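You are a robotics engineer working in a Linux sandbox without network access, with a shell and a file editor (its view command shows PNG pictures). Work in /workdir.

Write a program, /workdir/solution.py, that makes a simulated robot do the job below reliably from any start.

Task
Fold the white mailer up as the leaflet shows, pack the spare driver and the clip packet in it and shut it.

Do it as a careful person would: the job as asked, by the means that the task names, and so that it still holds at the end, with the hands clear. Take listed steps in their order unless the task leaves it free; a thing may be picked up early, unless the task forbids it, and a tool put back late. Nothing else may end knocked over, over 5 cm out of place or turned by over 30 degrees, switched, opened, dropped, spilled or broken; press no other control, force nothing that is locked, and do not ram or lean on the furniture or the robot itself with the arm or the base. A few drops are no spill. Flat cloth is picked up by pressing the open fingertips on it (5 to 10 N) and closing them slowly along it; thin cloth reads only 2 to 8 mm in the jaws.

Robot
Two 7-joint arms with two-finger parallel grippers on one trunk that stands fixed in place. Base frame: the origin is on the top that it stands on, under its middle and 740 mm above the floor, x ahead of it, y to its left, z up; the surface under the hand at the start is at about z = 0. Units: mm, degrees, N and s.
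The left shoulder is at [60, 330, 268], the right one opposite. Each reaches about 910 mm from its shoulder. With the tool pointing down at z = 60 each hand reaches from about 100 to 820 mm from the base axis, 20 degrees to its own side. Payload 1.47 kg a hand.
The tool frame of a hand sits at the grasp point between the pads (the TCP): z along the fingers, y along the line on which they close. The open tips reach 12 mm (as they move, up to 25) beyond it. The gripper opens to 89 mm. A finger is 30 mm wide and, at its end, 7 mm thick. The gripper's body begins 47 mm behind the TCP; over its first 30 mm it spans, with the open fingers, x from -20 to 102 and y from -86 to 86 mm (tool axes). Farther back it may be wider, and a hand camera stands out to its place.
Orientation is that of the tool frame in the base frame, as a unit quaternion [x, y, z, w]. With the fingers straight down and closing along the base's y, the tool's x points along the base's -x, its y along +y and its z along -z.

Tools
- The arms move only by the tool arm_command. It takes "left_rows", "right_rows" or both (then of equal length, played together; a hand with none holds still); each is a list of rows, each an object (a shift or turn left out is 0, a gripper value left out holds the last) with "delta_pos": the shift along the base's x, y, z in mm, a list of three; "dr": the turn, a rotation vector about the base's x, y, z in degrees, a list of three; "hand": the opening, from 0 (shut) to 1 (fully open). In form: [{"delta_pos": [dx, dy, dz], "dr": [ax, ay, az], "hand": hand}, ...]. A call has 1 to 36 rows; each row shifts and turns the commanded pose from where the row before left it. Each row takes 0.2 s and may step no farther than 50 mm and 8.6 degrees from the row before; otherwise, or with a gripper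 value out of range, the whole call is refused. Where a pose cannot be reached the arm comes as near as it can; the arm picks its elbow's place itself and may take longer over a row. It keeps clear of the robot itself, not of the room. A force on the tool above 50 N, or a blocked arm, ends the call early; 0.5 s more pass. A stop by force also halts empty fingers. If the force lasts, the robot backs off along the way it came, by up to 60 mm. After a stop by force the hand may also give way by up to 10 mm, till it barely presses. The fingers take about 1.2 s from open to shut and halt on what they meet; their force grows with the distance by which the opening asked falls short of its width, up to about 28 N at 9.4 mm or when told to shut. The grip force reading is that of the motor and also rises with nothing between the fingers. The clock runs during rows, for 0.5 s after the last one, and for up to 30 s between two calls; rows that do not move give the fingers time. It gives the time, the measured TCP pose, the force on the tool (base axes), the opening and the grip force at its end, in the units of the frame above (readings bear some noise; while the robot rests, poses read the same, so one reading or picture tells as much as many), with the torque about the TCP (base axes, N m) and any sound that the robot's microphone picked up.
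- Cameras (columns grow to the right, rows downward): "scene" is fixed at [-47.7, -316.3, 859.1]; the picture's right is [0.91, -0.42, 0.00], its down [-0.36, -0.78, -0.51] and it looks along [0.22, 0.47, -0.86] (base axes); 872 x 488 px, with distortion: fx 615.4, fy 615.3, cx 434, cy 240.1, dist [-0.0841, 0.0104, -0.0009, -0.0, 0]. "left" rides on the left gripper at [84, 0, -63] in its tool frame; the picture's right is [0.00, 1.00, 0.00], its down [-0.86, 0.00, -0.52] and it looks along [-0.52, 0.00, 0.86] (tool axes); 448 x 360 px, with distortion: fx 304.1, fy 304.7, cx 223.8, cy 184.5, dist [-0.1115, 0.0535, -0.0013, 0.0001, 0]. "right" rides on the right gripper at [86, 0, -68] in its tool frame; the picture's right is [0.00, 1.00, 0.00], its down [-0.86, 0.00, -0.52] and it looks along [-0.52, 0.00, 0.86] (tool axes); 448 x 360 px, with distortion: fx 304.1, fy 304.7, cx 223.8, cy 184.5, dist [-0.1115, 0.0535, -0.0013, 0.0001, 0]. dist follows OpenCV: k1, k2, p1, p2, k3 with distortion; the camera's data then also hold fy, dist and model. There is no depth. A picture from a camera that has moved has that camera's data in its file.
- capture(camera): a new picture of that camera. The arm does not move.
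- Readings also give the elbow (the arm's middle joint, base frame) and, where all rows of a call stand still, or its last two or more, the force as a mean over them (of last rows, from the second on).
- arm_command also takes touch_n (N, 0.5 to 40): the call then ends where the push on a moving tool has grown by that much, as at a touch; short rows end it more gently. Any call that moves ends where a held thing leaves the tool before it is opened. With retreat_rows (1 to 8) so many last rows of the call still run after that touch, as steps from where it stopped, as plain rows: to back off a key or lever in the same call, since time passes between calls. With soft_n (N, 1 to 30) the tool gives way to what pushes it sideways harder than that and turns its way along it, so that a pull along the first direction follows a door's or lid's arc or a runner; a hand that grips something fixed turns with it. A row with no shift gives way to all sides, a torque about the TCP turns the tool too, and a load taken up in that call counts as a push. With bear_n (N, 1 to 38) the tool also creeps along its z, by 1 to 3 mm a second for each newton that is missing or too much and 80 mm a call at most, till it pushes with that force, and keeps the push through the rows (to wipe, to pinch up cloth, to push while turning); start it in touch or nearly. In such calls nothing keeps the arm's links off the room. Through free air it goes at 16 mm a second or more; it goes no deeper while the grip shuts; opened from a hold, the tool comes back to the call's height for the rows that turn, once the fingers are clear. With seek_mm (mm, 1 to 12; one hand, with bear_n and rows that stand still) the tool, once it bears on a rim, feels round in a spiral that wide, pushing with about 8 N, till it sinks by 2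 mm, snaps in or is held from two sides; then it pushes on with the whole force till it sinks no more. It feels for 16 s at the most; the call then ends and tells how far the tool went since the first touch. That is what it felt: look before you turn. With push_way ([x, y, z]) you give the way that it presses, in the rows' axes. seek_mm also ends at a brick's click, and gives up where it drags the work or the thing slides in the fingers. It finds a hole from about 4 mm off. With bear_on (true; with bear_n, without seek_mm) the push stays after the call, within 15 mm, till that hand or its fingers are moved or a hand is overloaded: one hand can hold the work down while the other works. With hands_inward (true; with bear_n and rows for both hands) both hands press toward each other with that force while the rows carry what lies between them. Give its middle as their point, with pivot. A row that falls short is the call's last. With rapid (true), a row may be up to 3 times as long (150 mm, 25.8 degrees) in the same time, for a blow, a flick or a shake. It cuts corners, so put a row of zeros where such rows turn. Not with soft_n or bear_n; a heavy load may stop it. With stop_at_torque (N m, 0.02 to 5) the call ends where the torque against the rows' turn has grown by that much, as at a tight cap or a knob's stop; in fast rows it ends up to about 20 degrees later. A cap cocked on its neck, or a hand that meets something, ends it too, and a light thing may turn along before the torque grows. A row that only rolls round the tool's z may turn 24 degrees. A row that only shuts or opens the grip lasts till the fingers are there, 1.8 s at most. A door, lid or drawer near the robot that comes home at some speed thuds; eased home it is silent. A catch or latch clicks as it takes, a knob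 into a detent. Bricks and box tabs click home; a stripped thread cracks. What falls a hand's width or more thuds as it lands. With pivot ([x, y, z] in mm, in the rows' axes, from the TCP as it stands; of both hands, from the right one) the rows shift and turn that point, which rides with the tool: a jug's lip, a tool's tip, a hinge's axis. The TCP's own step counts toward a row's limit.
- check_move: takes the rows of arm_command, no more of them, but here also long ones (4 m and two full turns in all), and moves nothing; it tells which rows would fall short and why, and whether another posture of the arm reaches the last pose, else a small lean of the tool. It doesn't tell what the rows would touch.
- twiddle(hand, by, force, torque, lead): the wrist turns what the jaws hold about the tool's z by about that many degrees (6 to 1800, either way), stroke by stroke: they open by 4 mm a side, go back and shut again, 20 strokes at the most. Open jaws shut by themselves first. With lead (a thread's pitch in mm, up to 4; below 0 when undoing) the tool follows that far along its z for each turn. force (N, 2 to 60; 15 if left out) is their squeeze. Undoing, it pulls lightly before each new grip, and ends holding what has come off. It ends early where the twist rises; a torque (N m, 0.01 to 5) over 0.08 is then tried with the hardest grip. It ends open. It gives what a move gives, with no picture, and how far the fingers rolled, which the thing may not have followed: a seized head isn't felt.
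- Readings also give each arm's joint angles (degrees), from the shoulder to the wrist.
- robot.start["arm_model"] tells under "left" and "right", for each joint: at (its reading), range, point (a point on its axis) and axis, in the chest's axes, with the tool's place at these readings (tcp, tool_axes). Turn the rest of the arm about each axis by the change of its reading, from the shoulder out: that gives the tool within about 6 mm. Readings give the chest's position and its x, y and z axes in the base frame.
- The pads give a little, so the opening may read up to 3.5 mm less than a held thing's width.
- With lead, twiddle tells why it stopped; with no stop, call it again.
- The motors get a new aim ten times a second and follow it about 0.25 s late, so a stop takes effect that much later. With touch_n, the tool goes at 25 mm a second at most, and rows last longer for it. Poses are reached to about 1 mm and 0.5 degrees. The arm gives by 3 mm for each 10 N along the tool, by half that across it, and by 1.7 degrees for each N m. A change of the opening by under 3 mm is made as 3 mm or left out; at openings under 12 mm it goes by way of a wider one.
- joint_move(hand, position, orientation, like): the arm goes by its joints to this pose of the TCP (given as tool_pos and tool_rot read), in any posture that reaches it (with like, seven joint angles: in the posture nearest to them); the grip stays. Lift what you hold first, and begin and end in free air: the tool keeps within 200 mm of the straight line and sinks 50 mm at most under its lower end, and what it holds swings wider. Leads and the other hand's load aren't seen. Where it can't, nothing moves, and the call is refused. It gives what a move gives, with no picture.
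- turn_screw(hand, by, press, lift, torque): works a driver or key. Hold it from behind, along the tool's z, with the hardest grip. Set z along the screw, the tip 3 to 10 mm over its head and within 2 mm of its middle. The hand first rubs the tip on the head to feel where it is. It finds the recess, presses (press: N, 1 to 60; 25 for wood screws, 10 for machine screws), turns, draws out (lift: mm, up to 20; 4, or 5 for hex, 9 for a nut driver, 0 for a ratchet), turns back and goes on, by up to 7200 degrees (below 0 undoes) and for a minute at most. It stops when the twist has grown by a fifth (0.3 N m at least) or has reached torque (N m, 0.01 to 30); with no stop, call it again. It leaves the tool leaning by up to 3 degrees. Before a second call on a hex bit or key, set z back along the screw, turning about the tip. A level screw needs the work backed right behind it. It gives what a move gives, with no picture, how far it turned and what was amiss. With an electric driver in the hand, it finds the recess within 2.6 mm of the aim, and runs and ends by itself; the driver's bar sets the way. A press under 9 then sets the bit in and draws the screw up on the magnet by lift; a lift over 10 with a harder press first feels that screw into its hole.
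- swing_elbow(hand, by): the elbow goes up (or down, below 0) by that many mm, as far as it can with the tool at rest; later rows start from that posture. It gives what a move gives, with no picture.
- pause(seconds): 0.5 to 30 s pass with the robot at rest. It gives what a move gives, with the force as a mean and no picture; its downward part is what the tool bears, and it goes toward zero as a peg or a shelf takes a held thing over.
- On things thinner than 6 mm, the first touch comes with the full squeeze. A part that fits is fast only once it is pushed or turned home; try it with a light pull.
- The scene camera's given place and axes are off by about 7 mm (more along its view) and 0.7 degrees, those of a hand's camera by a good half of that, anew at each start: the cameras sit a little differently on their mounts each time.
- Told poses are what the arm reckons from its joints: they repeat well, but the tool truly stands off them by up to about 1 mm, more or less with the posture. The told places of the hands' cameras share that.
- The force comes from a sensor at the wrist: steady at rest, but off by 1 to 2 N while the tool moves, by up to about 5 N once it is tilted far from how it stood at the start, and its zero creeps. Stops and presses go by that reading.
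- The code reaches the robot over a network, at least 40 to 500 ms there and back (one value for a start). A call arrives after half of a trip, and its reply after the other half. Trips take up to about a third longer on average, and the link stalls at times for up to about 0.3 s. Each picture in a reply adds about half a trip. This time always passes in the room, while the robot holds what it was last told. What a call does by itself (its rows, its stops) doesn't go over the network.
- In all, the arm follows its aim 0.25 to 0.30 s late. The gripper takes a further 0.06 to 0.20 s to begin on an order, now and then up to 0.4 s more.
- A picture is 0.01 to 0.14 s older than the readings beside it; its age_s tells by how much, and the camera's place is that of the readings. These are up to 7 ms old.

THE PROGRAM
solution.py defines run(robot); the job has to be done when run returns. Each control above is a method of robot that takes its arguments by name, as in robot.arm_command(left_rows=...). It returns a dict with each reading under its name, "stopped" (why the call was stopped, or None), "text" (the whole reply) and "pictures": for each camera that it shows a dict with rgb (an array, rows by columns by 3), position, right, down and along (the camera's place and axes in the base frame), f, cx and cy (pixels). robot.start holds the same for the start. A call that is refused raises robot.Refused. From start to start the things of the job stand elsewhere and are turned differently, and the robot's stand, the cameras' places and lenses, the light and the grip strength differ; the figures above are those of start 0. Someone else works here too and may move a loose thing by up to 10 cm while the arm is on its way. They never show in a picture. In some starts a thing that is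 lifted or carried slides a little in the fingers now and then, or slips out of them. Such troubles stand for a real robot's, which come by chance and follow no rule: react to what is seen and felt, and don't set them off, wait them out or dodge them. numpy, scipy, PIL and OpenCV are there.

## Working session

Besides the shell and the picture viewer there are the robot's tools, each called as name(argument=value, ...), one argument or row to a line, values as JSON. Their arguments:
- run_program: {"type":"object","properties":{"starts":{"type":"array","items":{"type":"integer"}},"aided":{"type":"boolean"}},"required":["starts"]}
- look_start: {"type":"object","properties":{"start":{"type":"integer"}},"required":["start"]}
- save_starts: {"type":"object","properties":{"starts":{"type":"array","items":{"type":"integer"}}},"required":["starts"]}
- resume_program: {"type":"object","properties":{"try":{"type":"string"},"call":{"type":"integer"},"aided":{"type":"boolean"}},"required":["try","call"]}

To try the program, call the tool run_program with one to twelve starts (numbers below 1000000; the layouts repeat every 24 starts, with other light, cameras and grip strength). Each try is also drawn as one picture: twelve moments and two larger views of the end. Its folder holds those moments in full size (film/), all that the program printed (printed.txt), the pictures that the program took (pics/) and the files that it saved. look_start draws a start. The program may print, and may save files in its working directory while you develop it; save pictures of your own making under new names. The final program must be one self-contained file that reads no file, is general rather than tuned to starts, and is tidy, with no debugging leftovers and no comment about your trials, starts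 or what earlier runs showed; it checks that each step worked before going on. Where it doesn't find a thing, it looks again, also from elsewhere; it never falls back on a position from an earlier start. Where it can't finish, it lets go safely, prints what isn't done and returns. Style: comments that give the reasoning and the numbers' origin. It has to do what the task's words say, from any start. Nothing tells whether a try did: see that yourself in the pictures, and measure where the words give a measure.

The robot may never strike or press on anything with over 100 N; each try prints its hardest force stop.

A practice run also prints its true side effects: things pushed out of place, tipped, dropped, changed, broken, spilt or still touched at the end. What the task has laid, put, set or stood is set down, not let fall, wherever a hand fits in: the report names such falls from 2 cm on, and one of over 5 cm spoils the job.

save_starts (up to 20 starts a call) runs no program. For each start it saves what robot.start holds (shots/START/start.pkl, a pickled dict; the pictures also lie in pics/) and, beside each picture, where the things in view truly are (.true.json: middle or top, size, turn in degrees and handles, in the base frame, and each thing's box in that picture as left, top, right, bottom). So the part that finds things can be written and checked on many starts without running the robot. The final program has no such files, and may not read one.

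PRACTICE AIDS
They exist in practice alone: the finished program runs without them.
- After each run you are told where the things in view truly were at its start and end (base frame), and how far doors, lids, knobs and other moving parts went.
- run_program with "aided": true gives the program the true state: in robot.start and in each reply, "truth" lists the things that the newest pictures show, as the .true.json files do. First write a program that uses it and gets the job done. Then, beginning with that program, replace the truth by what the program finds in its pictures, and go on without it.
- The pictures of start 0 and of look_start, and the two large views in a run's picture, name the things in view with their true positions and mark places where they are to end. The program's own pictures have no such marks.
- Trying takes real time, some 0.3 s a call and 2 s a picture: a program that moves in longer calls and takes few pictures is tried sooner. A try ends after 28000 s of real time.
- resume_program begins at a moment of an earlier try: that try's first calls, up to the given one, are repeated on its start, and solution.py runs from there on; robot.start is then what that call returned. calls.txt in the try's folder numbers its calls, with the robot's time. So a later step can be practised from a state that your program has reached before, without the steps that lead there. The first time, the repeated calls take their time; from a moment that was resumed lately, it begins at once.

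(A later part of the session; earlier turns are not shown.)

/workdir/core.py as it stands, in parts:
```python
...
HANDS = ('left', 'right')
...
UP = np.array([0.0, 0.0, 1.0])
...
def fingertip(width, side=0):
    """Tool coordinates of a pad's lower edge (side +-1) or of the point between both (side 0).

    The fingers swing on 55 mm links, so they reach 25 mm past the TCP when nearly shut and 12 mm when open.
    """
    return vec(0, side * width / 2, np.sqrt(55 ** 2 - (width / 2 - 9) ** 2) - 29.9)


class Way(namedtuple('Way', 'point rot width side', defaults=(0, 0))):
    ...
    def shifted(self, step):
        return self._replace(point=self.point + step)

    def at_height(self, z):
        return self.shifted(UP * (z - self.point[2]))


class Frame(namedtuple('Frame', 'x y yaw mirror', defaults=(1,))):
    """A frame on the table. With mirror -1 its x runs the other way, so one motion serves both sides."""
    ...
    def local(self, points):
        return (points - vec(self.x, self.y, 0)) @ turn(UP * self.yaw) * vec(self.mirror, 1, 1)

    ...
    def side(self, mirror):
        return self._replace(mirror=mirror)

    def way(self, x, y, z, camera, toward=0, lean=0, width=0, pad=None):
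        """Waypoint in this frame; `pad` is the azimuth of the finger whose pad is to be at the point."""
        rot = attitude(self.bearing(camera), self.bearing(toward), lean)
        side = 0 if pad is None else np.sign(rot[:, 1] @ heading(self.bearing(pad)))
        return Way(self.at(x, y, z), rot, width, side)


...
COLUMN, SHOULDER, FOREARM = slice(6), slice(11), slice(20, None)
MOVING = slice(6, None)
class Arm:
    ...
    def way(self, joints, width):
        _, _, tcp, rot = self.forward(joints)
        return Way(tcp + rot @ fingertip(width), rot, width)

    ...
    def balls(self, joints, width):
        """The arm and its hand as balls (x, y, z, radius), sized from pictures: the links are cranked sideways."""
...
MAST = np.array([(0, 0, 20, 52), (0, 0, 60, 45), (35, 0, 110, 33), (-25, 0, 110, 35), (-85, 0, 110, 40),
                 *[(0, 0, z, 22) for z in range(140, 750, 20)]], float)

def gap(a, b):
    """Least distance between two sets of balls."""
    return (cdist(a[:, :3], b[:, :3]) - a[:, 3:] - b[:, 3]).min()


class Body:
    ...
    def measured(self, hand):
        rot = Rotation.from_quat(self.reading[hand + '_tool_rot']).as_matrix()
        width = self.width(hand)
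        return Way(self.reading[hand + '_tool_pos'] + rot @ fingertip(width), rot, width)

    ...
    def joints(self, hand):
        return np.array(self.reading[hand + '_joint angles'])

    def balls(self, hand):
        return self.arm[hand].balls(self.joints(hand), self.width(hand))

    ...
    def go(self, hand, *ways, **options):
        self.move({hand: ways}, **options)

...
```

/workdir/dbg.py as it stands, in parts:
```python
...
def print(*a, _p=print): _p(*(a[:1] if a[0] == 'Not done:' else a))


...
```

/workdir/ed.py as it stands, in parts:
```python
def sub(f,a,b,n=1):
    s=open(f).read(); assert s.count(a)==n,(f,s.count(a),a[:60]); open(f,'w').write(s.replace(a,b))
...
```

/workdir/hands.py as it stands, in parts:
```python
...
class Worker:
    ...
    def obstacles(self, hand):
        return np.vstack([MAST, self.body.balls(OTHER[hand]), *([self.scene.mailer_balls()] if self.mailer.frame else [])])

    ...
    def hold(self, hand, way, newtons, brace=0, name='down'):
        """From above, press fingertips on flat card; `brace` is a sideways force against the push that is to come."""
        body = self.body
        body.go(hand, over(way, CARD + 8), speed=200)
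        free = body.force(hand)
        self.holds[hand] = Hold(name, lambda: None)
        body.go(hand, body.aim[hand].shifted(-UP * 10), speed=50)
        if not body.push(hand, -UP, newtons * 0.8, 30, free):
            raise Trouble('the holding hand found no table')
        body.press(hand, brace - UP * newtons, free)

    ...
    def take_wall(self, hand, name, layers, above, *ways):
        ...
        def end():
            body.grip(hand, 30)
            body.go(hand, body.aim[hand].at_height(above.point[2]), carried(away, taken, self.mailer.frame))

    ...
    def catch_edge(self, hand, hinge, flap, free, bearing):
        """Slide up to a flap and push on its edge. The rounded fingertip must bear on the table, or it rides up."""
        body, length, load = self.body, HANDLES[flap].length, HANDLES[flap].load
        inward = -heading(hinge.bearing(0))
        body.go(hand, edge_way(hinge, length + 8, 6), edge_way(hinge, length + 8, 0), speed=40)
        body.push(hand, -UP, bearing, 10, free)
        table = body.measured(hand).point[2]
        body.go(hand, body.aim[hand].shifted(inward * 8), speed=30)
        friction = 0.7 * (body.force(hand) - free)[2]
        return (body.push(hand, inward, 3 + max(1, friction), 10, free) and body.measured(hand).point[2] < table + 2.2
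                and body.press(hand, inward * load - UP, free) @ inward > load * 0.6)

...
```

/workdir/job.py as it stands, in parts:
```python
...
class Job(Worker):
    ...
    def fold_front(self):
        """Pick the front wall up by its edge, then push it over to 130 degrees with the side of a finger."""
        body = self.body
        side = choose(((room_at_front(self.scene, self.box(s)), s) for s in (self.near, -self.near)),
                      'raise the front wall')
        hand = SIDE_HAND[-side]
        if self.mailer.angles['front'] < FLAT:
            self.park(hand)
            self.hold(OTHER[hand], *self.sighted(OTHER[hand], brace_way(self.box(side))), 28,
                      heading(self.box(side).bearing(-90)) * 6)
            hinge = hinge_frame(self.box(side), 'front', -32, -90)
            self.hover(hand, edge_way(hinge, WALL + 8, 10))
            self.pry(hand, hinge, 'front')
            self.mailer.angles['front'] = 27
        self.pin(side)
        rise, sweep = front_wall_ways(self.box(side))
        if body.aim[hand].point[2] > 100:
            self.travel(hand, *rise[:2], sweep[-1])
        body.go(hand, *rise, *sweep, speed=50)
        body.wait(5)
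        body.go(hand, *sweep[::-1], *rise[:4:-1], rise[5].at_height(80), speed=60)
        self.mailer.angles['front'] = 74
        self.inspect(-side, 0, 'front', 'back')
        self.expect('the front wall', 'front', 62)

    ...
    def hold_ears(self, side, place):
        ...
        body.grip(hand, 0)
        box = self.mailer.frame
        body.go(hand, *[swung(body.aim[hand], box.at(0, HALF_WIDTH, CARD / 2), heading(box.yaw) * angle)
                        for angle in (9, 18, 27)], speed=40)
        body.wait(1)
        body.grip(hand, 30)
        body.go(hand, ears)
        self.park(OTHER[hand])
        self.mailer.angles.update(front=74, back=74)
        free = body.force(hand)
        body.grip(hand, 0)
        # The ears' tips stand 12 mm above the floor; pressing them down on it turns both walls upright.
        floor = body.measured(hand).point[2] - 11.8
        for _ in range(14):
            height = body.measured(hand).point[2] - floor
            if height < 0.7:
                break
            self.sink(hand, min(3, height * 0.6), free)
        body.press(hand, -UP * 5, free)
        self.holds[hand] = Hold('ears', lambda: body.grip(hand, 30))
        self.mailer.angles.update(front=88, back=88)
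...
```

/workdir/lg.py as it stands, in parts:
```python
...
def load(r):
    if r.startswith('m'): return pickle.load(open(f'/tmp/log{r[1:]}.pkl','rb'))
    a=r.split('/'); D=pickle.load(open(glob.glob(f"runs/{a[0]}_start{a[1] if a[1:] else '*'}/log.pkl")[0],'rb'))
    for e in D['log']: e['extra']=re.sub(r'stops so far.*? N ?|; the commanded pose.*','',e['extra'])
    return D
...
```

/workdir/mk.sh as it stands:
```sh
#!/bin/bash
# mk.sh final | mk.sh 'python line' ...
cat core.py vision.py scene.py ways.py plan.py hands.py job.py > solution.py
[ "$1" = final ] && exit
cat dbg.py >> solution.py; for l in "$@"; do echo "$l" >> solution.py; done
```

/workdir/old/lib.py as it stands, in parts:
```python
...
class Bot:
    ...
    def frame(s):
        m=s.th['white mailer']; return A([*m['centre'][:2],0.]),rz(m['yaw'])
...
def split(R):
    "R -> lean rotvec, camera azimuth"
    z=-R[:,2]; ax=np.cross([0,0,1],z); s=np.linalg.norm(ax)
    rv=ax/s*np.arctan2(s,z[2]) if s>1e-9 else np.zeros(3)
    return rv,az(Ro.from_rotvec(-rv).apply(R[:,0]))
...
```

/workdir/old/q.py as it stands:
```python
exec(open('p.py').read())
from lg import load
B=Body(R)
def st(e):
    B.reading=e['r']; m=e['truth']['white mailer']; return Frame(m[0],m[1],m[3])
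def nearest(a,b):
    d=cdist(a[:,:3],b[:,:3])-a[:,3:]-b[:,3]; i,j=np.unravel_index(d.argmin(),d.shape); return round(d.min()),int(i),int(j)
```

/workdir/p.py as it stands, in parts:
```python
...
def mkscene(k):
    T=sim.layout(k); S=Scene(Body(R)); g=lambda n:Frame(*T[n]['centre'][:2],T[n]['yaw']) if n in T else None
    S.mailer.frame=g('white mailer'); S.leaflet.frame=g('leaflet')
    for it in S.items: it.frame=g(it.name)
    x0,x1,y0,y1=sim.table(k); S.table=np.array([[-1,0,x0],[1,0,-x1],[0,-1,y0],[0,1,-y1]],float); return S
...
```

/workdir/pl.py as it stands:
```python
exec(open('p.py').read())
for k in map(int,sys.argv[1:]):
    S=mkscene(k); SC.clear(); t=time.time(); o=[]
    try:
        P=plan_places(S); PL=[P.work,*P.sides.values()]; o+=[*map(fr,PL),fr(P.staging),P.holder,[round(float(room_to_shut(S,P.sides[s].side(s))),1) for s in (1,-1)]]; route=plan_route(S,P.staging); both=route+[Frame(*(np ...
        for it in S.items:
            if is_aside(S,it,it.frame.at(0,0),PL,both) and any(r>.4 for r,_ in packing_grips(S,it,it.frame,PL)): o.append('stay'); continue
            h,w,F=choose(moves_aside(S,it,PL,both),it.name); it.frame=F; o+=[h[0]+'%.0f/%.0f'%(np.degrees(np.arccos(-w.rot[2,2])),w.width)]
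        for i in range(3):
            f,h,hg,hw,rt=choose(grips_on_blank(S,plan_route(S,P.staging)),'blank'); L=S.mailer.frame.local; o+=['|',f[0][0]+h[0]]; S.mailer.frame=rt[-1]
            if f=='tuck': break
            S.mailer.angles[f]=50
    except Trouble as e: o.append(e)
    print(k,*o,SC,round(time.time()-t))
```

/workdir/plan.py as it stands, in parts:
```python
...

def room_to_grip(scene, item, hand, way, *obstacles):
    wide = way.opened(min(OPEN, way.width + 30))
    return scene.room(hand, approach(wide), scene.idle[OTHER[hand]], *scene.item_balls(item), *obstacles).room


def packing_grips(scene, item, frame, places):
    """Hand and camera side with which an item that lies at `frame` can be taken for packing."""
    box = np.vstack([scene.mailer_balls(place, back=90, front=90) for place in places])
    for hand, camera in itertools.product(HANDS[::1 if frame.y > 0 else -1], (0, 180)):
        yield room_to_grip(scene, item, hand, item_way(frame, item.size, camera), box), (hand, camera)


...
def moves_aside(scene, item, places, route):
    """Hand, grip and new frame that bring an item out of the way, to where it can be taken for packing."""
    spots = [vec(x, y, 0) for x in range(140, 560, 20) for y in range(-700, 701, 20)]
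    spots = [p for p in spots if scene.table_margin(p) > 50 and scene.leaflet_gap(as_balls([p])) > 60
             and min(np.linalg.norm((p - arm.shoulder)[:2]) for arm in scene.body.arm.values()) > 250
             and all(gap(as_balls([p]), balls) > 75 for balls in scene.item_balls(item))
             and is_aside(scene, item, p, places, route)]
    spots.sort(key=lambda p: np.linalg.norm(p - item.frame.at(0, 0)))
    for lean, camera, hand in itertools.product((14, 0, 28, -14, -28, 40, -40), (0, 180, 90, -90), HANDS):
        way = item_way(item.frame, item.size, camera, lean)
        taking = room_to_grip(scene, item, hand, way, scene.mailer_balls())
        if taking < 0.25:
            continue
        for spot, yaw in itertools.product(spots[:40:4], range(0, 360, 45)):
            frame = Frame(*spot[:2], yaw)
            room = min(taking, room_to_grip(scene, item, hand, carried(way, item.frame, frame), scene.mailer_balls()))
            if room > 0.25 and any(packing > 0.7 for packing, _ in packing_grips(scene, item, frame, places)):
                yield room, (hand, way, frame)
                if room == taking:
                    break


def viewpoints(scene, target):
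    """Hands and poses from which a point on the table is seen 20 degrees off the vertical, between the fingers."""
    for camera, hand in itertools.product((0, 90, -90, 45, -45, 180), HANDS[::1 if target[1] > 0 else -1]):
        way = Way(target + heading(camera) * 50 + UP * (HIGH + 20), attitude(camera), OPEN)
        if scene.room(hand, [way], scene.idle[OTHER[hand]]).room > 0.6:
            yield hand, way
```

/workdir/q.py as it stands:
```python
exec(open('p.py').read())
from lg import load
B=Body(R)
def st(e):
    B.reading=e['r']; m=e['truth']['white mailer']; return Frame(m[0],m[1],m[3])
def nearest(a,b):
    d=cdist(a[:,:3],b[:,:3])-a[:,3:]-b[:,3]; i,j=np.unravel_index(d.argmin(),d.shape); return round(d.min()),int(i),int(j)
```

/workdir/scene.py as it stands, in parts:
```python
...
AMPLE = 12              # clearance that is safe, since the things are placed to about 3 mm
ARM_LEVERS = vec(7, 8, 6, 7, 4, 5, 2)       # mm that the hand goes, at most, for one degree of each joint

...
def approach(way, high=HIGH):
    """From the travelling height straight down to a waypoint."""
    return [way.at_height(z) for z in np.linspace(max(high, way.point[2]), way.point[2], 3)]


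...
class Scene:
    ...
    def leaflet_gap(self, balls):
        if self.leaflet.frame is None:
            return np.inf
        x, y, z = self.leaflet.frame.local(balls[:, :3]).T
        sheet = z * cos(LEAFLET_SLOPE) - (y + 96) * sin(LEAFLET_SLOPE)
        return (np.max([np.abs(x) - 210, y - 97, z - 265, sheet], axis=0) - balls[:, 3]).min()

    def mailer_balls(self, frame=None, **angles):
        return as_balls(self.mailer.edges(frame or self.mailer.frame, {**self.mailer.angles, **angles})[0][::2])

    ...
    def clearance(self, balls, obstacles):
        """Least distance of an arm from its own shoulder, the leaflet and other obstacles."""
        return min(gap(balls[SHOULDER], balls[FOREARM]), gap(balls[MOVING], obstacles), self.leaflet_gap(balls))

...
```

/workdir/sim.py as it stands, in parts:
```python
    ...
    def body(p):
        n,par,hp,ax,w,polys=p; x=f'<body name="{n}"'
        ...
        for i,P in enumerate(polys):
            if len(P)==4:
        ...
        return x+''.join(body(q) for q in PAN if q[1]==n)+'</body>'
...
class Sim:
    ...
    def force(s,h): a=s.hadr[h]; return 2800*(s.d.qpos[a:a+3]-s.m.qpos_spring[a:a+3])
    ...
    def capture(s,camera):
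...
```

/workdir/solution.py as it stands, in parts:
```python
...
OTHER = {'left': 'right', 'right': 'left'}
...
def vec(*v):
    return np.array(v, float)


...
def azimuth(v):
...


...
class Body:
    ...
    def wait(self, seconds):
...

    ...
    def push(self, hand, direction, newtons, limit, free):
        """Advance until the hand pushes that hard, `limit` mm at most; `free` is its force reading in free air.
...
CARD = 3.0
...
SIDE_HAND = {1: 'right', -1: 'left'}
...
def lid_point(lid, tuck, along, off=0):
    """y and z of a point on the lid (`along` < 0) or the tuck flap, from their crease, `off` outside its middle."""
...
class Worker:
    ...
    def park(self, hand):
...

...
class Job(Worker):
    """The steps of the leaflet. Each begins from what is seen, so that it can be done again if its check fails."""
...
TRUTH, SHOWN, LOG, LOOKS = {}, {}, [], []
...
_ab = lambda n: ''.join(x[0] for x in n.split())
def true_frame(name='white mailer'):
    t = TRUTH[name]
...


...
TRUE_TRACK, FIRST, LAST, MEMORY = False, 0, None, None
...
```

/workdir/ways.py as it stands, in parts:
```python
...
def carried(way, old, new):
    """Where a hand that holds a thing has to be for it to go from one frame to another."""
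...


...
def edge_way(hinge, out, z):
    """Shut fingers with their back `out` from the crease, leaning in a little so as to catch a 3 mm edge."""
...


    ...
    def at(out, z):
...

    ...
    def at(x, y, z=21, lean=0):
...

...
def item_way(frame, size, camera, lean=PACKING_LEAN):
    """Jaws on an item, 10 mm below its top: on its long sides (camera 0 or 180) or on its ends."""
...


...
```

```bash
cd /workdir && export OMP_NUM_THREADS=1 OPENBLAS_NUM_THREADS=1; cat > /tmp/lat.py <<'E'
from lg import *
for r in sys.argv[1:]:
  D=load(r); L=D['log']; ends=[m[1] for m in D['marks']]
  idx=[i for i,e in enumerate(L) if e['where'].endswith('fold_side/sink')]
  groups=np.split(idx,np.where(np.diff(idx)>8)[0]+1)
  for g in groups:
    print(r)
    for e in L[g[0]-2:g[-1]+3]:
        T=e['truth']; m=T['white mailer']; F=Frame(m[0],m[1],m[3]); R_=e['r']
        h=min(HANDS,key=lambda h:np.linalg.norm(np.abs(F.local(np.array(e['aim'][h])))[:2]-(80,22))); F=F.side(1 if h=='right' else -1)
        rot=Rotation.from_quat(R_[h+'_tool_rot']).as_matrix(); p=F.local(np.array(R_[h+'_tool_pos'])+rot@fingertip(R_[h+'_grip_width'])); f=F.local(R_[h+'_contact_force']+F.at(0,0))
        if e is L[g[0]-2] or f[2]>17 or 'click' in e['extra'] or not e['where'].endswith('sink'):
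          print(e['n'],h[0],'%.1f %.1f %.1f'%tuple(p),'f %.0f %.0f %.0f'%tuple(f),'w%.1f g%.0f'%(R_[h+'_grip_width'],R_[h+'_grip_force']),*['%.0f'%T[k] for k in(h+' outer wall',h+' wall top',h+' inner wall','front wall','back wall')],e['extra'][-5:])
E
python3 /tmp/lat.py 043/49 043/56 | head -50
```

```text
043/49
295 l 79.9 1.2 16.0 f 1 1 8 w2.8 g25 1 -0 0 93 89 
296 r 79.3 21.0 29.6 f -2 -1 3 w10.4 g12 90 54 124 93 89 
301 r 79.5 21.7 20.3 f 2 -2 19 w9.6 g8 90 62 118 93 89 
302 r 79.5 21.0 18.9 f 5 -4 28 w9.6 g8 90 68 112 93 89 
303 r 79.4 21.1 18.3 f 6 -4 35 w9.6 g9 90 69 111 93 89 
304 r 79.4 20.9 18.0 f 7 -4 37 w9.6 g8 90 70 110 93 89 
305 r 79.3 20.9 15.5 f 2 -2 28 w9.6 g9 90 91 89 93 89 click
306 r 79.6 20.2 16.7 f -4 2 2 w9.6 g9 90 91 89 93 89 
043/49
345 r 79.6 -9.2 36.9 f -3 1 -1 w9.6 g28 90 89 92 91 89 
346 l 79.8 20.4 28.9 f -1 1 4 w10.0 g11 90 55 123 91 89 
351 l 80.2 21.9 20.3 f 3 -3 22 w9.6 g11 90 68 112 91 89 
352 l 80.3 21.8 18.2 f 4 -4 27 w9.6 g12 90 84 97 91 89 click
353 l 80.2 21.8 17.4 f 4 -4 33 w9.6 g11 90 89 91 91 89 
354 l 80.2 21.7 16.8 f 4 -4 36 w9.6 g11 90 92 89 91 89 
355 l 79.9 20.9 16.5 f 4 -3 35 w9.6 g11 90 94 87 91 89 
356 l 79.8 20.2 17.1 f -3 2 3 w9.6 g11 90 94 86 91 89 
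043/56
292 l 79.4 1.2 15.8 f 1 -0 6 w2.9 g25 1 -0 0 93 89 
293 r 79.6 20.9 29.8 f -2 1 4 w11.2 g13 90 52 125 93 89 
298 r 80.5 21.7 20.0 f 3 -1 20 w9.2 g7 90 63 116 93 89 
299 r 80.3 21.6 18.8 f 6 -3 27 w9.2 g7 90 68 112 93 89 
300 r 80.4 21.2 18.4 f 5 -4 33 w9.6 g7 90 69 111 93 89 
301 r 80.3 21.0 18.0 f 6 -4 36 w9.6 g7 90 70 110 93 89 
302 r 80.1 21.3 16.9 f 0 -2 30 w9.2 g8 90 74 106 93 89 
303 r 80.3 20.4 16.7 f -5 3 0 w9.6 g7 90 93 87 93 89 click
043/56
343 r 80.4 -7.0 36.8 f -1 1 -0 w9.6 g28 90 91 89 91 89 
344 l 78.9 21.7 29.7 f -0 -2 4 w10.8 g10 90 53 124 91 89 
349 l 80.5 21.9 19.0 f 3 -2 18 w9.6 g8 90 74 106 91 89 
350 l 80.4 21.7 17.8 f 3 -4 23 w9.6 g8 90 83 97 91 89 click
351 l 80.2 21.5 16.7 f 4 -4 29 w9.6 g8 90 89 91 91 89 
352 l 80.2 21.4 15.8 f 6 -6 37 w9.6 g7 90 94 86 91 89 
353 l 79.9 20.6 15.5 f 6 -6 37 w9.6 g8 90 95 86 91 89 
354 l 80.0 20.6 16.3 f -3 1 4 w9.6 g6 90 95 86 91 89 
```

```bash
cd /workdir && export OMP_NUM_THREADS=1 OPENBLAS_NUM_THREADS=1; python3 - <<'E' | head -40
from lg import *
for s in (48,49,55,56,57,69):
    L=load(f'043/{s}')['log']; idx=[i for i,e in enumerate(L) if e['where'].endswith('hold_ears/sink')]
    g=lambda i:'%.1f/%.1f'%(L[i]['truth']['front wall'],L[i]['truth']['back wall'])
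    j=[i for i,e in enumerate(L) if e['where'].endswith('fold_side/sink')][0]
    print(s,'peak',max(e['truth'].get('front wall',0) for e in L),'pinch',g(idx[0]-2),g(idx[0]-1),'sunk',g(idx[-1]),g(idx[-1]+3),'latch',g(j),g(j+7))
E
python3 lg.py 043/69 261:283 r | cut -c1-120;  python3 lg.py 043/56 462:477 | cut -c1-150
```

```text
48 peak 136.6 pinch 79.9/78.6 79.7/78.4 sunk 93.0/90.1 93.0/90.1 latch 93.0/90.0 93.0/90.0
49 peak 137.1 pinch 80.1/78.8 79.8/78.6 sunk 92.8/89.2 93.0/89.4 latch 93.0/89.3 93.0/89.3
55 peak 136.8 pinch 79.8/78.5 79.6/78.3 sunk 91.8/90.2 91.9/90.4 latch 92.5/90.8 92.5/90.8
56 peak 136.4 pinch 79.6/78.2 79.3/78.0 sunk 91.9/88.7 92.2/89.0 latch 92.8/89.2 92.8/89.2
57 peak 137.1 pinch 79.9/76.9 79.7/76.7 sunk 92.4/87.6 92.5/87.7 latch 93.0/87.7 93.0/87.7
69 peak 137.1 pinch 79.9/78.6 79.6/78.5 sunk 92.5/89.6 92.6/89.8 latch 93.0/89.8 93.0/89.8
261 swing/swing 
262 picture
263 fold_side/hold_ears R(80 32 85)f(0 0 0)w30 
264 R(81 32 29)f(0 0 0)w30 
265 hold_ears/grip R(80 32 29)f(-2 0 0)w3 rbe=90 
266 fold_side/hold_ears R(80 23 23)f(-1 1 14)w3 bw=84 
267 hold_ears/wait R(80 23 23)f(-1 1 14)w3 
268 hold_ears/grip R(81 23 22)f(-2 -1 -1)w30 rbe=87 bw=79 
269 fold_side/hold_ears R(81 1 27)f(-1 0 -1)w30 
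270 end/grip R(82 1 27)f(-1 0 -1)w30 fw=80 
271 rise/end R(82 1 27)f(0 0 -1)w30 
272 hover/rise R(82 1 27)f(-1 0 -1)w30 
273 swing/swing R(81 1 27)f(-1 0 -1)w30 
274 hover/grip R(82 1 27)f(-1 0 -1)w30 
275 hold_ears/grip R(80 1 27)f(-1 0 -1)w3 rbe=89 rfe=89 
276 hold_ears/sink R(80 1 27)f(1 -2 7)w3 
277 R(79 1 27)f(1 -4 13)w3 rbe=91 rfe=91 
278 R(78 1 27)f(0 -5 19)w3 
279 R(78 1 25)f(1 -3 20)w3 rbe=93 rfe=93 fw=82 
280 R(79 1 21)f(2 -1 17)w3 rbe=92 bw=84 fw=86 
281 R(79 1 17)f(2 0 16)w3 rfe=91 bw=88 fw=91 
282 R(79 1 16)f(2 -1 15)w3 
283 R(80 1 16)f(1 0 15)w3 bw=90 fw=92 
462 shut_lid L(-19 49 184)f(0 0 0)w49 R(81 -8 37)f(0 2 0)w10 tf=34 l=6 
463 L(-18 32 149)f(-1 -1 4)w40 R(81 -8 37)f(1 2 -1)w10 tf=105 l=8 bw=91 
464 end/grip L(-18 32 149)f(-1 -1 4)w40 R(81 -8 37)f(0 2 -1)w30 
465 rise/end L(-18 28 147)f(-1 -1 3)w40 R(197 -53 110)f(0 1 0)w30 wm=310 0 2 -87 0 sd=314 -31 14 4 0 cp=311 27 12 -176 0 l=5 
466 hover/rise L(-18 28 147)f(0 -1 3)w40 
467 swing/swing L(-18 28 147)f(0 -1 3)w40 
468 hover/grip L(-18 28 147)f(0 0 3)w40 
469 shut_lid L(-19 -17 70)f(-1 1 4)w10 wm=298 1 2 -88 0 sd=302 -31 14 3 0 cp=299 31 12 -177 0 tf=55 l=85 
470 shut_lid/push L(-20 -18 70)f(-2 1 8)w10 tf=51 
471 L(-19 -17 69)f(-5 0 11)w10 tf=48 
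472 shut_lid/wait L(-19 -18 69)f(-3 0 9)w10 
473 shut_lid L(-18 -15 150)f(0 0 0)w10 wm=294 2 2 -88 0 sd=298 -29 14 3 0 cp=295 32 12 -177 0 tf=51 l=52 
474 hover/rise 
475 swing/swing 
476 hover/grip 
477 picture
```

```bash
cd /workdir && sed -n 280,309p old/ops_proven.py | cut -c1-200; ls runs | tail -22 | head -6; grep -v "^ *$" runs/038_start24/printed.txt | tail -32 | cut -c1-170
```

```text
def bend_tuck(b, box):
    hand = SIDE_HAND[box.mirror]
    at = lambda lid, tuck, width=0, along=28: Way(lid_point(box, 44, lid, tuck, along), attitude(box.bearing(180), box.bearing(-90), lid + tuck), width)
    bend = [at(-25 * t, 78 * t) for t in (0.25, 0.5, 0.75, 1)]
    travel(b, hand, at(0, 0, 60), *bend)
    b.grip(hand, 0); show(b, 'tuck')
    b.go(hand, *bend, speed=60); show(b, 'bent', draw=dict(az=0), cap=['scene']); b.wait(5)
    b.go(hand, at(-14, 62), at(-4, 45), speed=60); b.grip(hand, 66)
    b.go(hand, box.way(44, 32, 185, 180, width=66), box.way(44, 32, 228, 180, width=66)); show(b, 'let go')


def close_lid(b, box):
    hand = SIDE_HAND[box.mirror]
    def at(lid, tuck, front, rear=None, width=0):
        tip = lid_point(box, 20, lid, tuck, front, CARD / 2)
        span = box.local(lid_point(box, 20, lid, tuck, -rear, CARD / 2)) - box.local(tip) if rear else vec(0, width, 0)
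        return box.way(*box.local(tip), 180, -90, azimuth(span[1:]), np.linalg.norm(span), pad=-90)
    b.go(hand, *[box.way(20, y, z, 180, width=50, pad=-90) for y, z in ((85, 228), (85, 184), (24, 184))], speed=80); show(b, 'swept', hands=[hand])
    for ps in (((0, 65, 41, None, 56),), ((0, 85, 40, None, 56), (0, 100, 38, None, 50), (2, 112, 36, None, 40)), 0, ((12, 113, 36, 24), (24, 113, 36, 30)), ((36, 113, 35, 36), (48, 114, 33, 36)), ((5
        if not ps:
            unclamp_side(b, box.side(-box.mirror)); park(b, OTHER[hand]); show(b, 'unclamped'); continue
        b.go(hand, *[at(*p) for p in ps], speed=50); show(b, ps[-1], hands=[hand], draw=dict(az=0, el=10, at=(0, 0, 110)))
    on = lambda lid, rear, width, lean: box.way(*box.local(lid_point(box, 20, lid, 0, -rear, CARD / 2)), 180, -90, lean, width, pad=90)
    b.go(hand, on(67, 40, 56, 0), on(72, 34, 56, -18), on(80, 28, 10, -18), on(88, 24, 10, -2), speed=50); show(b, 'down', hands=[hand], draw=dict(az=0, el=10))
    for i in range(6):
        b.go(hand, b.aim[hand].shifted(-UP * 2)); show(b, i, hands=[hand])
        if 'click' in b.reading['text'] or b.force(hand)[2] > 12: break
    b.wait(5); b.go(hand, b.aim[hand].at_height(150)); show(b, 'closed', cap=['scene'])


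039_start34
039_start35
040_start24
040_start25
040_start26
040_start29
out [#13 561s/66] box(305 4 -93) R(16 -17 87)f(-0.3 -0.1 0.5)w48
wing [#25 581s/93] box(303 5 -92) bw=91 llw=29 l=6 rfe=90 riw=102 L(-115 46 110)f(-0.7 1.1 -0.8)w30
wing [#26 582s/96] box(305 5 -93 t1) llw=102 l=-0 L(-77 39 118)f(-1.6 -0.6 -1.5)w46
wing [#27 584s/100] box(305 5 -93) bw=90 llw=157 l=-2 L(-56 47 124)f(-0.0 -1.9 -0.6)w15
wing [#28 586s/103] box(304 5 -92) llw=172 l=-0 L(-55 49 124)f(-0.3 -0.8 -0.7)w7
wing done [#31 590s/113] box(305 5 -93) llw=97 L(-130 38 120)f(0.1 -0.8 -0.6)w44
wing [#44 615s/151] box(303 5 -94 t1) bw=91 liw=88 lwt=93 l=6 rlw=29 rwt=77 R(116 46 110)f(0.3 1.8 -1.3)w30
wing [#45 616s/154] box(304 4 -93 t1) l=-1 rlw=99 R(77 40 118)f(1.4 0.3 -1.6)w46
wing [#46 618s/158] box(304 5 -93) bw=90 l=-2 rlw=157 R(57 49 124)f(0.1 -1.1 -1.0)w15
wing [#47 620s/162] box(304 5 -93) l=0 rlw=172 R(58 48 124)f(0.0 -0.6 -0.8)w7
wing done [#50 624s/172] box(304 5 -93) l=-1 rlw=96 R(131 39 120)f(-0.5 -0.0 -0.8)w44
tuck [#55 633s/187] box(304 5 -93) l=1 tf=0 L(-79 -7 37)f(-0.8 -0.6 0.2)w10 R(44 49 184)f(0.0 0.0 0.0)w3
bent [#56 635s/193] box(306 5 -92) bw=86 l=-13 tf=70 L(-80 -6 37)f(-0.1 3.1 0.5)w10 R(44 64 169)f(-0.5 -2.5 4.5)w3
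let go [#61 646s/218] box(304 5 -93) bw=89 l=-0 tf=32 L(-80 -7 37)f(-0.6 -0.4 0.1)w10 R(44 32 227)f(-0.2 -0.0 -0.3)w66
swept [#62 649s/225] box(304 5 -93) bw=91 l=6 riw=102 tf=34 R(20 49 184)f(-0.1 0.7 0.2)w50
(0, 65, 41, None, 56) [#63 650s/227] box(304 5 -93) l=9 tf=44 R(20 41 179)f(-0.0 0.5 1.2)w56
(2, 112, 36, None, 40) [#64 652s/231] box(304 5 -93) l=8 tf=106 R(20 32 148)f(0.2 -0.8 5.0)w40
unclamped [#68 660s/244] box(304 5 -93) lwt=91 tf=108 R(20 32 147)f(-0.5 -0.6 4.0)w40
(24, 113, 36, 30) [#69 662s/247] box(303 5 -93) l=20 tf=116 R(20 6 127)f(0.0 1.8 3.2)w36
(48, 114, 33, 36) [#70 663s/251] box(300 6 -93) llw=95 l=40 rlw=95 tf=117 R(20 -9 103)f(-0.8 0.5 3.5)w42
(57, 114, 32, 36) [#71 664s/254] box(300 5 -93) l=50 tf=118 R(20 -14 93)f(-1.4 -0.5 3.7)w40
(66, 108, 32, 40) [#72 666s/256] box(303 6 -93) l=61 tf=107 R(20 -21 82)f(-0.1 -2.0 5.5)w46
   ! stopped in row 13 (right hand): the held thing left the tool; the commanded pose is now the measured one
down [#74 669s/266] box(297 6 -93) liw=89 l=86 rwt=76 tf=94 R(20 -19 69)f(0.4 0.6 1.2)w10
0 [#75 670s/268] box(297 6 -93) l=87 tf=92 R(20 -19 68)f(-1.2 1.0 2.4)w10
1 [#76 671s/269] box(297 6 -93) l=90 tf=90 R(20 -19 65)f(-0.3 0.2 2.6)w10
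2 [#77 672s/271] box(297 6 -93) l=92 tf=88 R(20 -20 63)f(-0.0 0.1 3.5)w10
3 [#78 672s/273] box(297 6 -93) R(20 -19 63)f(1.0 -0.2 5.6)w10
4 [#79 673s/275] box(297 6 -93) R(20 -18 63)f(2.9 0.9 9.5)w10
5 [#80 674s/276] box(297 6 -93) R(20 -17 62)f(4.4 0.9 13.3)w11
closed [#82 681s/288] box(297 6 -93) R(21 -19 151)f(0.0 -0.1 -0.2)w10
end [#86 705s/305] box(297 6 -93)
```

```bash
cd /workdir && export OMP_NUM_THREADS=1 OPENBLAS_NUM_THREADS=1; python3 lg.py 043/48 130:137 | cut -c1-190;  python3 lg.py 043/48 146:151 | cut -c1-150; python3 - <<'E'
exec(open('q.py').read())
for r,ns in (('043/48',(133,134,135,148,149)),('043/57',(137,138,139))):
  L=load(r)['log']
  for n in ns:
    e=L[n-1]
    if 'left_tool_pos' in e['r']: st(e); b=B.balls('left'); print(r,n,B.joints('left').round(),B.force('left').round(),nearest(b[SHOULDER],b[FOREARM]),nearest(b[6:],MAST))
E
```

```text
130 swing/swing 
131 hover/grip 
132 swing/swing 
133 picture
134 fold_back/hold L(-65 -12 13)f(0 0 0)w0 
135 L(-65 -13 5)f(0 0 0)w6 stopped in row 1 (left hand): the force on the tool passed its limit at 50 N (the readings are from after the stop)
136 let_go/rise 
137 swing/swing 
146 fold_back/hold L(-65 -11 4)f(-2 0 7)w0 
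147 hold/push L(-65 -11 4)f(-5 -2 17)w0 
148 hold/press L(-66 -11 4)f(-3 0 18)w0 
149 L(-66 -11 4)f(-2 -3 21)w0 
150 L(-66 -11 4)f(-2 -1 20)w0 
151 hover/grip L(-66 -11 4)f(-2 -1 20)w0 
043/48 134 [ 37. -18.  46. 170.  40.  24. 135.] [0. 0. 0.] (26, 9, 0) (45, 30, 2)
043/48 135 [ 36. -15.  46. 169.  39.  21. 135.] [-0.  0.  0.] (25, 9, 0) (43, 31, 2)
043/48 148 [ 36. -14.  46. 170.  39.  20. 135.] [-0.  3. 18.] (24, 9, 0) (45, 31, 2)
043/48 149 [ 36. -14.  46. 170.  39.  20. 134.] [-3.  2. 21.] (25, 9, 0) (44, 31, 2)
043/57 137 [ 45.  -7.  35. 163.  19.  20. 153.] [ 0. -0.  1.] (61, 9, 0) (10, 30, 2)
043/57 138 [ 44.  -4.  36. 163.  17.  17. 154.] [2. 2. 7.] (60, 9, 0) (9, 31, 2)
043/57 139 [ 44.  -4.  36. 163.  16.  17. 155.] [ 0.  4. 16.] (60, 9, 0) (9, 31, 2)
```

```bash
cd /workdir && export OMP_NUM_THREADS=1 OPENBLAS_NUM_THREADS=1; python3 - <<'E'
from ed import *
sub('hands.py',"body.go(hand, body.aim[hand].shifted(-UP * 10), speed=50)","body.go(hand, body.aim[hand].shifted(-UP * 10), speed=20)")
sub('hands.py',"edge_way(hinge, length + 8, 0), speed=40)","edge_way(hinge, length + 8, 0), speed=20)")
sub('hands.py',"body.go(hand, body.aim[hand].at_height(above.point[2]), carried(away, taken, self.mailer.frame))","body.go(hand, *[carried(way, taken, self.mailer.frame) for way in (above, away)], speed=100)")
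sub('core.py',"(0, 0, z, 22)","(0, 0, z, 30)")
sub('scene.py',"ARM_LEVERS =","AHEAD = 625            # a wall stands behind the table, 640 mm ahead of the robot\nARM_LEVERS =")
sub('scene.py','''        """Least distance of an arm from its own shoulder, the leaflet and other obstacles."""
        return min(gap(balls[SHOULDER], balls[FOREARM]), gap(balls[MOVING], obstacles), self.leaflet_gap(balls))''','''        """Least distance of an arm from its own shoulder, the wall, the leaflet and other obstacles."""
        return min(gap(balls[SHOULDER], balls[FOREARM]), AHEAD - (balls[:, 0] + balls[:, 3]).max(),
                   self.leaflet_gap(balls), gap(balls[MOVING], obstacles))''')
sub('scene.py',"way.point[2]), way.point[2], 3)]","way.point[2]), way.point[2], 4)]")
sub('job.py',"The ears' tips stand 12 mm above the floor; pressing them down on it turns both walls upright.","The walls rest at 79 degrees. The side wall passes between them, and over the ears, if both stand at\n        # 86 to 91: for that the ears' tips have to go down by 9.7 mm.")
sub('job.py',"point[2] - 11.8","point[2] - 9.7")
sub('job.py',"self.mailer.angles.update(front=74, back=74)","self.mailer.angles.update(front=79, back=79)")
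sub('job.py',"self.mailer.angles['front'] = 74","self.mailer.angles['front'] = 79")
sub('job.py',"push it over to 130 degrees","push it over to its stop")
sub('plan.py',"""    for lean, camera, hand in itertools.product((14, 0, 28, -14, -28, 40, -40), (0, 180, 90, -90), HANDS):""","""    for hand, lean, camera in itertools.product(nearer_first(item.frame.y), (14, 0, 28, -14, -28, 40, -40),
                                                (0, 180, 90, -90)):""")
sub('plan.py',"HANDS[::1 if frame.y > 0 else -1]","nearer_first(frame.y)")
sub('plan.py',"HANDS[::1 if target[1] > 0 else -1]","nearer_first(target[1])")
sub('plan.py',"def room_to_grip(","def nearer_first(y):\n    return HANDS if y > 0 else HANDS[::-1]\n\n\ndef room_to_grip(")
E
python3 pl.py 11 16; python3 - <<'E'
exec(open('q.py').read())
D=load('040/35')
for e in D['log'][26:34]:
    if 'left_tool_pos' in e['r']:
        st(e); print(e['n'],e['where'][-20:],[(B.measured(h).point.round(),B.measured(h).rot[:,2].round(1),B.joints(h).round()) for h in HANDS if B.measured(h).point[2]<200])
print(load('043/64')['marks'][0][2]['items'], load('043/59')['marks'][0][2]['items'])
S=mkscene(11); it=S.items[0]
for hand,lean,cam in itertools.product(HANDS,(14,0,28,-14,-28,40,-40),(0,180,90,-90)):
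    r=room_to_grip(S,it,hand,item_way(it.frame,it.size,cam,lean),S.mailer_balls())
    if r>0: print(hand,lean,cam,round(r,2),end='; ')
S=mkscene(16); it=S.items[0]; print(list(packing_grips(S,it,it.frame,[Frame(305,0,-90)])))
E
```

```text
11 (305,0,-90) (305,0,-90) (305,0,-90) (155,0,-90) 1 [0.9, 0.9] l28/36 r28/42 | tr [1.02, 1.02, 0.73, 0.59, 0.9, 0.71] 8
16 (305,0,-90) (305,0,-90) (305,0,-90) (155,0,-90) -1 [0.9, 0.9] stay stay | tl [1.02, 1.02, 0.73, 0.77] 1
27 el/hover/swing/swing []
28 el/hover/swing/swing []
29 de/shift/pick/travel [(array([ 14., 225.,  61.]), array([ 0.2,  0.4, -0.9]), array([107., -31.,   5., 171.,   4.,  68.,  -1.]))]
31 put_aside/shift/pick [(array([ 14., 226.,  38.]), array([ 0.2,  0.4, -0.9]), array([107., -25.,   6., 173.,   4.,  61.,  -1.]))]
32 put_aside/shift/pick [(array([ 14., 225.,  16.]), array([ 0.2,  0.4, -0.9]), array([106., -19.,   6., 173.,   4.,  54.,  -1.]))]
33 side/shift/pick/grip [(array([ 14., 227.,  12.]), array([ 0.2,  0.4, -0.9]), array([106., -19.,   6., 173.,   4.,  54.,  -1.]))]
34 ide/shift/carry/rise []
[((233.44130250817346, 309.14069541330525, 14.711465072454383, 1.0), [74.0, 36.0, 22.0]), ((275.9804834361517, -316.74737895620154, 76.29334090453301, 1.0), [62.0, 42.0, 17.0])] [((13.286248720282206, 227.60655974805854, 71.44048315626934, 1.0), [74.0, 36.0, 22.0]), ((110.93390500897297, -495.5368712013588, 49.34099493547064, 1.0), [62.0, 42.0, 17.0])]
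left 28 180 0.58; left -28 0 0.59; left 40 180 0.47; [(np.float64(0.47837550547660634), ('left', 0)), (-inf, ('left', 180)), (-inf, ('right', 0)), (0, ('right', 180))]
```

```bash
cd /workdir && cat > mem.py <<'E'
from lg import *
m=[m for m in load(sys.argv[1])['marks'] if m[0]==int(sys.argv[2])][0]
print('resume at call',m[1],file=sys.stderr); print(f'MEMORY={m[2]!r}; FIRST={m[0]}')
E
cat > x_show.py <<'E'

def show(tag, *names, hands=HANDS):
    b = JOB.body; F = true_frame(); f = lambda v: ' '.join('%.0f' % x for x in v).replace('-0', '0')
    print(tag, '(%.0f %.0f %.0f)' % F[:3], *['%s=%.0f' % (_ab(n), TRUTH[n]['now']) for n in names],
          *[f"{h[0].upper()}({f(F.local(b.measured(h).point))})f({f(F.local(b.force(h) + F.at(0, 0)))})w{b.width(h):.0f}" for h in hands if b.measured(h).point[2] < 240], 'CLICK' * ('click' in b.reading['text']))
E
cat > x1.py <<'E'
def closing2(box):
    def astride(lid, tuck, front, rear=0, width=0):
        tip = lid_point(lid, tuck, front, CARD / 2)
        span = lid_point(lid, tuck, -rear, CARD / 2) - tip if rear else vec(width, 0)
        return box.way(20, *tip, 180, -90, azimuth(span), np.linalg.norm(span), pad=-90)
    sweep = [box.way(20, y, z, 180, width=50, pad=-90) for y, z in ((85, 228), (85, 184), (24, 184))]
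    sweep += [astride(*pose, width=width) for *pose, width in ((0, 65, 41, 56), (0, 85, 40, 56), (0, 100, 38, 50), (2, 112, 36, 40))]
    lead = [astride(*pose) for pose in ((10, 114, 31, 22), (22, 114, 30, 28), (36, 114, 30, 34), (50, 114, 30, 36), (60, 114, 30, 36), (68, 114, 30, 36), (75, 113, 20, 42), (80, 105, 12, 46))]
    home = [box.way(20, *lid_point(lid, 0, -rear, CARD / 2), 180, -90, lean, width, pad=90)
            for lid, rear, width, lean in ((82, 40, 50, -10), (84, 28, 10, -10), (88, 24, 10, -2))]
    return sweep, lead, home

def shut_lid(self, side):
    body, hand = self.body, SIDE_HAND[side]
    sh = lambda t: show(t, 'lid', 'tuck flap', hands=[hand])
    box = self.box(side); box = Frame(*box.at(0, DY)[:2], box.yaw, side)
    sweep, lead, home = closing2(box)
    body.go(hand, *sweep[:3], speed=80)
    free = body.force(hand)
    body.go(hand, *sweep[3:], speed=50); sh('sweep')
    self.park(OTHER[hand]); sh('unclamp')
    for i, w in enumerate(lead + home):
        body.go(hand, w, speed=50); sh(i)
    body.push(hand, -UP, 12, 12, free); sh('push')
    body.wait(5)
    body.go(hand, body.aim[hand].at_height(150)); sh('up'); body.wait(30); body.robot.capture(camera=hand); sh('later')
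Job.shut_lid = shut_lid
E
./mk.sh TRUE_TRACK=True ATTEMPTS=1 "$(python3 mem.py 043/56 12)" DY=0; cat x_show.py x1.py >> solution.py
```

```text
resume at call 452
```

resume_program(
  try="043_start56",
  call=452,
  aided=true,
)

```text
start 56: the program crashed; ended at 836 s after 1 calls; force stops 0; side effects: spares box right side is still touched; spares box right inner is still touched; picture: runs/044_start56/film.png
truly, at the start (base frame, mm): white mailer middle [110.0, -185.0, 2.0], turned -27.0 degrees; spare driver middle [273.0, 117.0, 11.0], turned -140.0 degrees; white mailer inside top [112.0, -182.0, 3.0], turned -27.0 degrees; clip packet middle [181.0, -511.0, 9.0], turned -83.0 degrees; leaflet middle [509.0, -15.0, 133.0], turned -89.0 degrees; white mailer right lid wing middle [267.0, -87.0, 2.0], turned to 0.0 degrees (shut 90.0, open 0.0); white mailer right back ear middle [237.0, -161.0, 2.0], turned to 0.0 degrees (shut 90.0, open 0.0); white mailer tuck flap middle [217.0, 24.0, 2.0], turned to -0.0 degrees (shut 90.0, open 0.0); white mailer lid middle [183.0, -43.0, 2.0], turned to -0.0 degrees (shut 90.0, open 0.0); white mailer right inner wall middle [274.0, -269.0, 2.0], turned to -0.0 degrees (shut 90.0, open 0.0); white mailer right wall top middle [244.0, -253.0, 2.0], turned to -0.0 degrees (shut 90.0, open 0.0); white mailer right outer wall middle [213.0, -238.0, 2.0], turned to -0.0 degrees (shut 90.0, open 0.0); white mailer back wall middle [147.0, -114.0, 2.0], turned to -0.0 degrees (shut 90.0, open 0.0)
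truly, at the end (base frame, mm): white mailer middle [305.0, 0.0, 2.0], turned -90.0 degrees; spare driver middle [307.0, -30.0, 14.0], turned 1.0 degrees; white mailer inside top [309.0, 0.0, 3.0], turned -90.0 degrees; clip packet middle [308.0, 27.0, 12.0], turned -179.0 degrees; white mailer right wall top middle [305.0, -80.0, 65.0], turned to 88.8 degrees (shut 90.0, open 0.0); white mailer right front ear middle [278.0, -80.0, 31.0], turned to 89.4 degrees (shut 90.0, open 0.0); white mailer right inner wall middle [305.0, -77.0, 34.0], turned to 91.7 degrees (shut 90.0, open 0.0); white mailer right outer wall middle [305.0, -83.0, 33.0], turned to 89.7 degrees (shut 90.0, open 0.0); white mailer right back ear middle [333.0, -80.0, 32.0], turned to 89.4 degrees (shut 90.0, open 0.0); white mailer right lid wing middle [333.0, -67.0, 112.0], turned to 101.5 degrees (shut 90.0, open 0.0); white mailer front wall middle [257.0, 0.0, 33.0], turned to 90.4 degrees (shut 90.0, open 0.0); white mailer back wall middle [355.0, 0.0, 33.0], turned to 89.9 degrees (shut 90.0, open 0.0); white mailer lid middle [355.0, 0.0, 112.0], turned to -0.9 degrees (shut 90.0, open 0.0); white mailer tuck flap middle [355.0, 0.0, 187.0], turned to 4.4 degrees (shut 90.0, open 0.0); white mailer left wall top middle [305.0, 80.0, 64.0], turned to 91.2 degrees (shut 90.0, open 0.0); white mailer left lid wing middle [333.0, 70.0, 112.0], turned to 95.5 degrees (shut 90.0, open 0.0)
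truly, parts that move: white mailer right lid wing turns from 90 (shut) to 0 (open) degrees: 0 at the start, -1.4 to 172 on the way, 101.5 at the end; white mailer right back ear turns from 90 (shut) to 0 (open) degrees: 0 at the start, -1.3 to 152 on the way, 89.4 at the end; white mailer tuck flap turns from 90 (shut) to 0 (open) degrees: -0 at the start, -33.2 to 89.6 on the way, 4.4 at the end; white mailer lid turns from 90 (shut) to 0 (open) degrees: -0 at the start, -1.6 to 6.9 on the way, -0.9 at the end; white mailer right inner wall turns from 90 (shut) to 0 (open) degrees: -0 at the start, -0 to 127.1 on the way, 91.7 at the end; white mailer right wall top turns from 90 (shut) to 0 (open) degrees: -0 at the start, -0.2 to 93.1 on the way, 88.8 at the end; white mailer right outer wall turns from 90 (shut) to 0 (open) degrees: -0 at the start, -0.1 to 90.5 on the way, 89.7 at the end; white mailer back wall turns from 90 (shut) to 0 (open) degrees: -0 at the start, -0.1 to 136.3 on the way, 89.9 at the end
end #1 836s (305 0 -90) bw=90 fw=90 liw=88 llw=96 low=90 lwt=91 rbe=89 rfe=89 riw=92 rlw=102 row=90 rwt=89 tf=4 1503
Traceback (most recent call last):
  File "solution.py", line 2031, in run
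    try: _run(robot)
         ~~~~^^^^^^^
  File "solution.py", line 1908, in run
    job = Job(robot)
  File "solution.py", line 2024, in _spied_init
    if MEMORY: recall(self, MEMORY)
               ~~~~~~^^^^^^^^^^^^^^
  File "solution.py", line 2007, in recall
    job.plan = Plan(Frame(*m['plan'][0][:3]), Frame(*m['plan'][1][:3]), m['plan'][2]); job.near = m['near']; job.let_go()
               ~~~~^^^^^^^^^^^^^^^^^^^^^^^^^^^^^^^^^^^^^^^^^^^^^^^^^^^^^^^^^^^^^^^^^^
TypeError: Plan.__new__() missing 1 required positional argument: 'sides'
```

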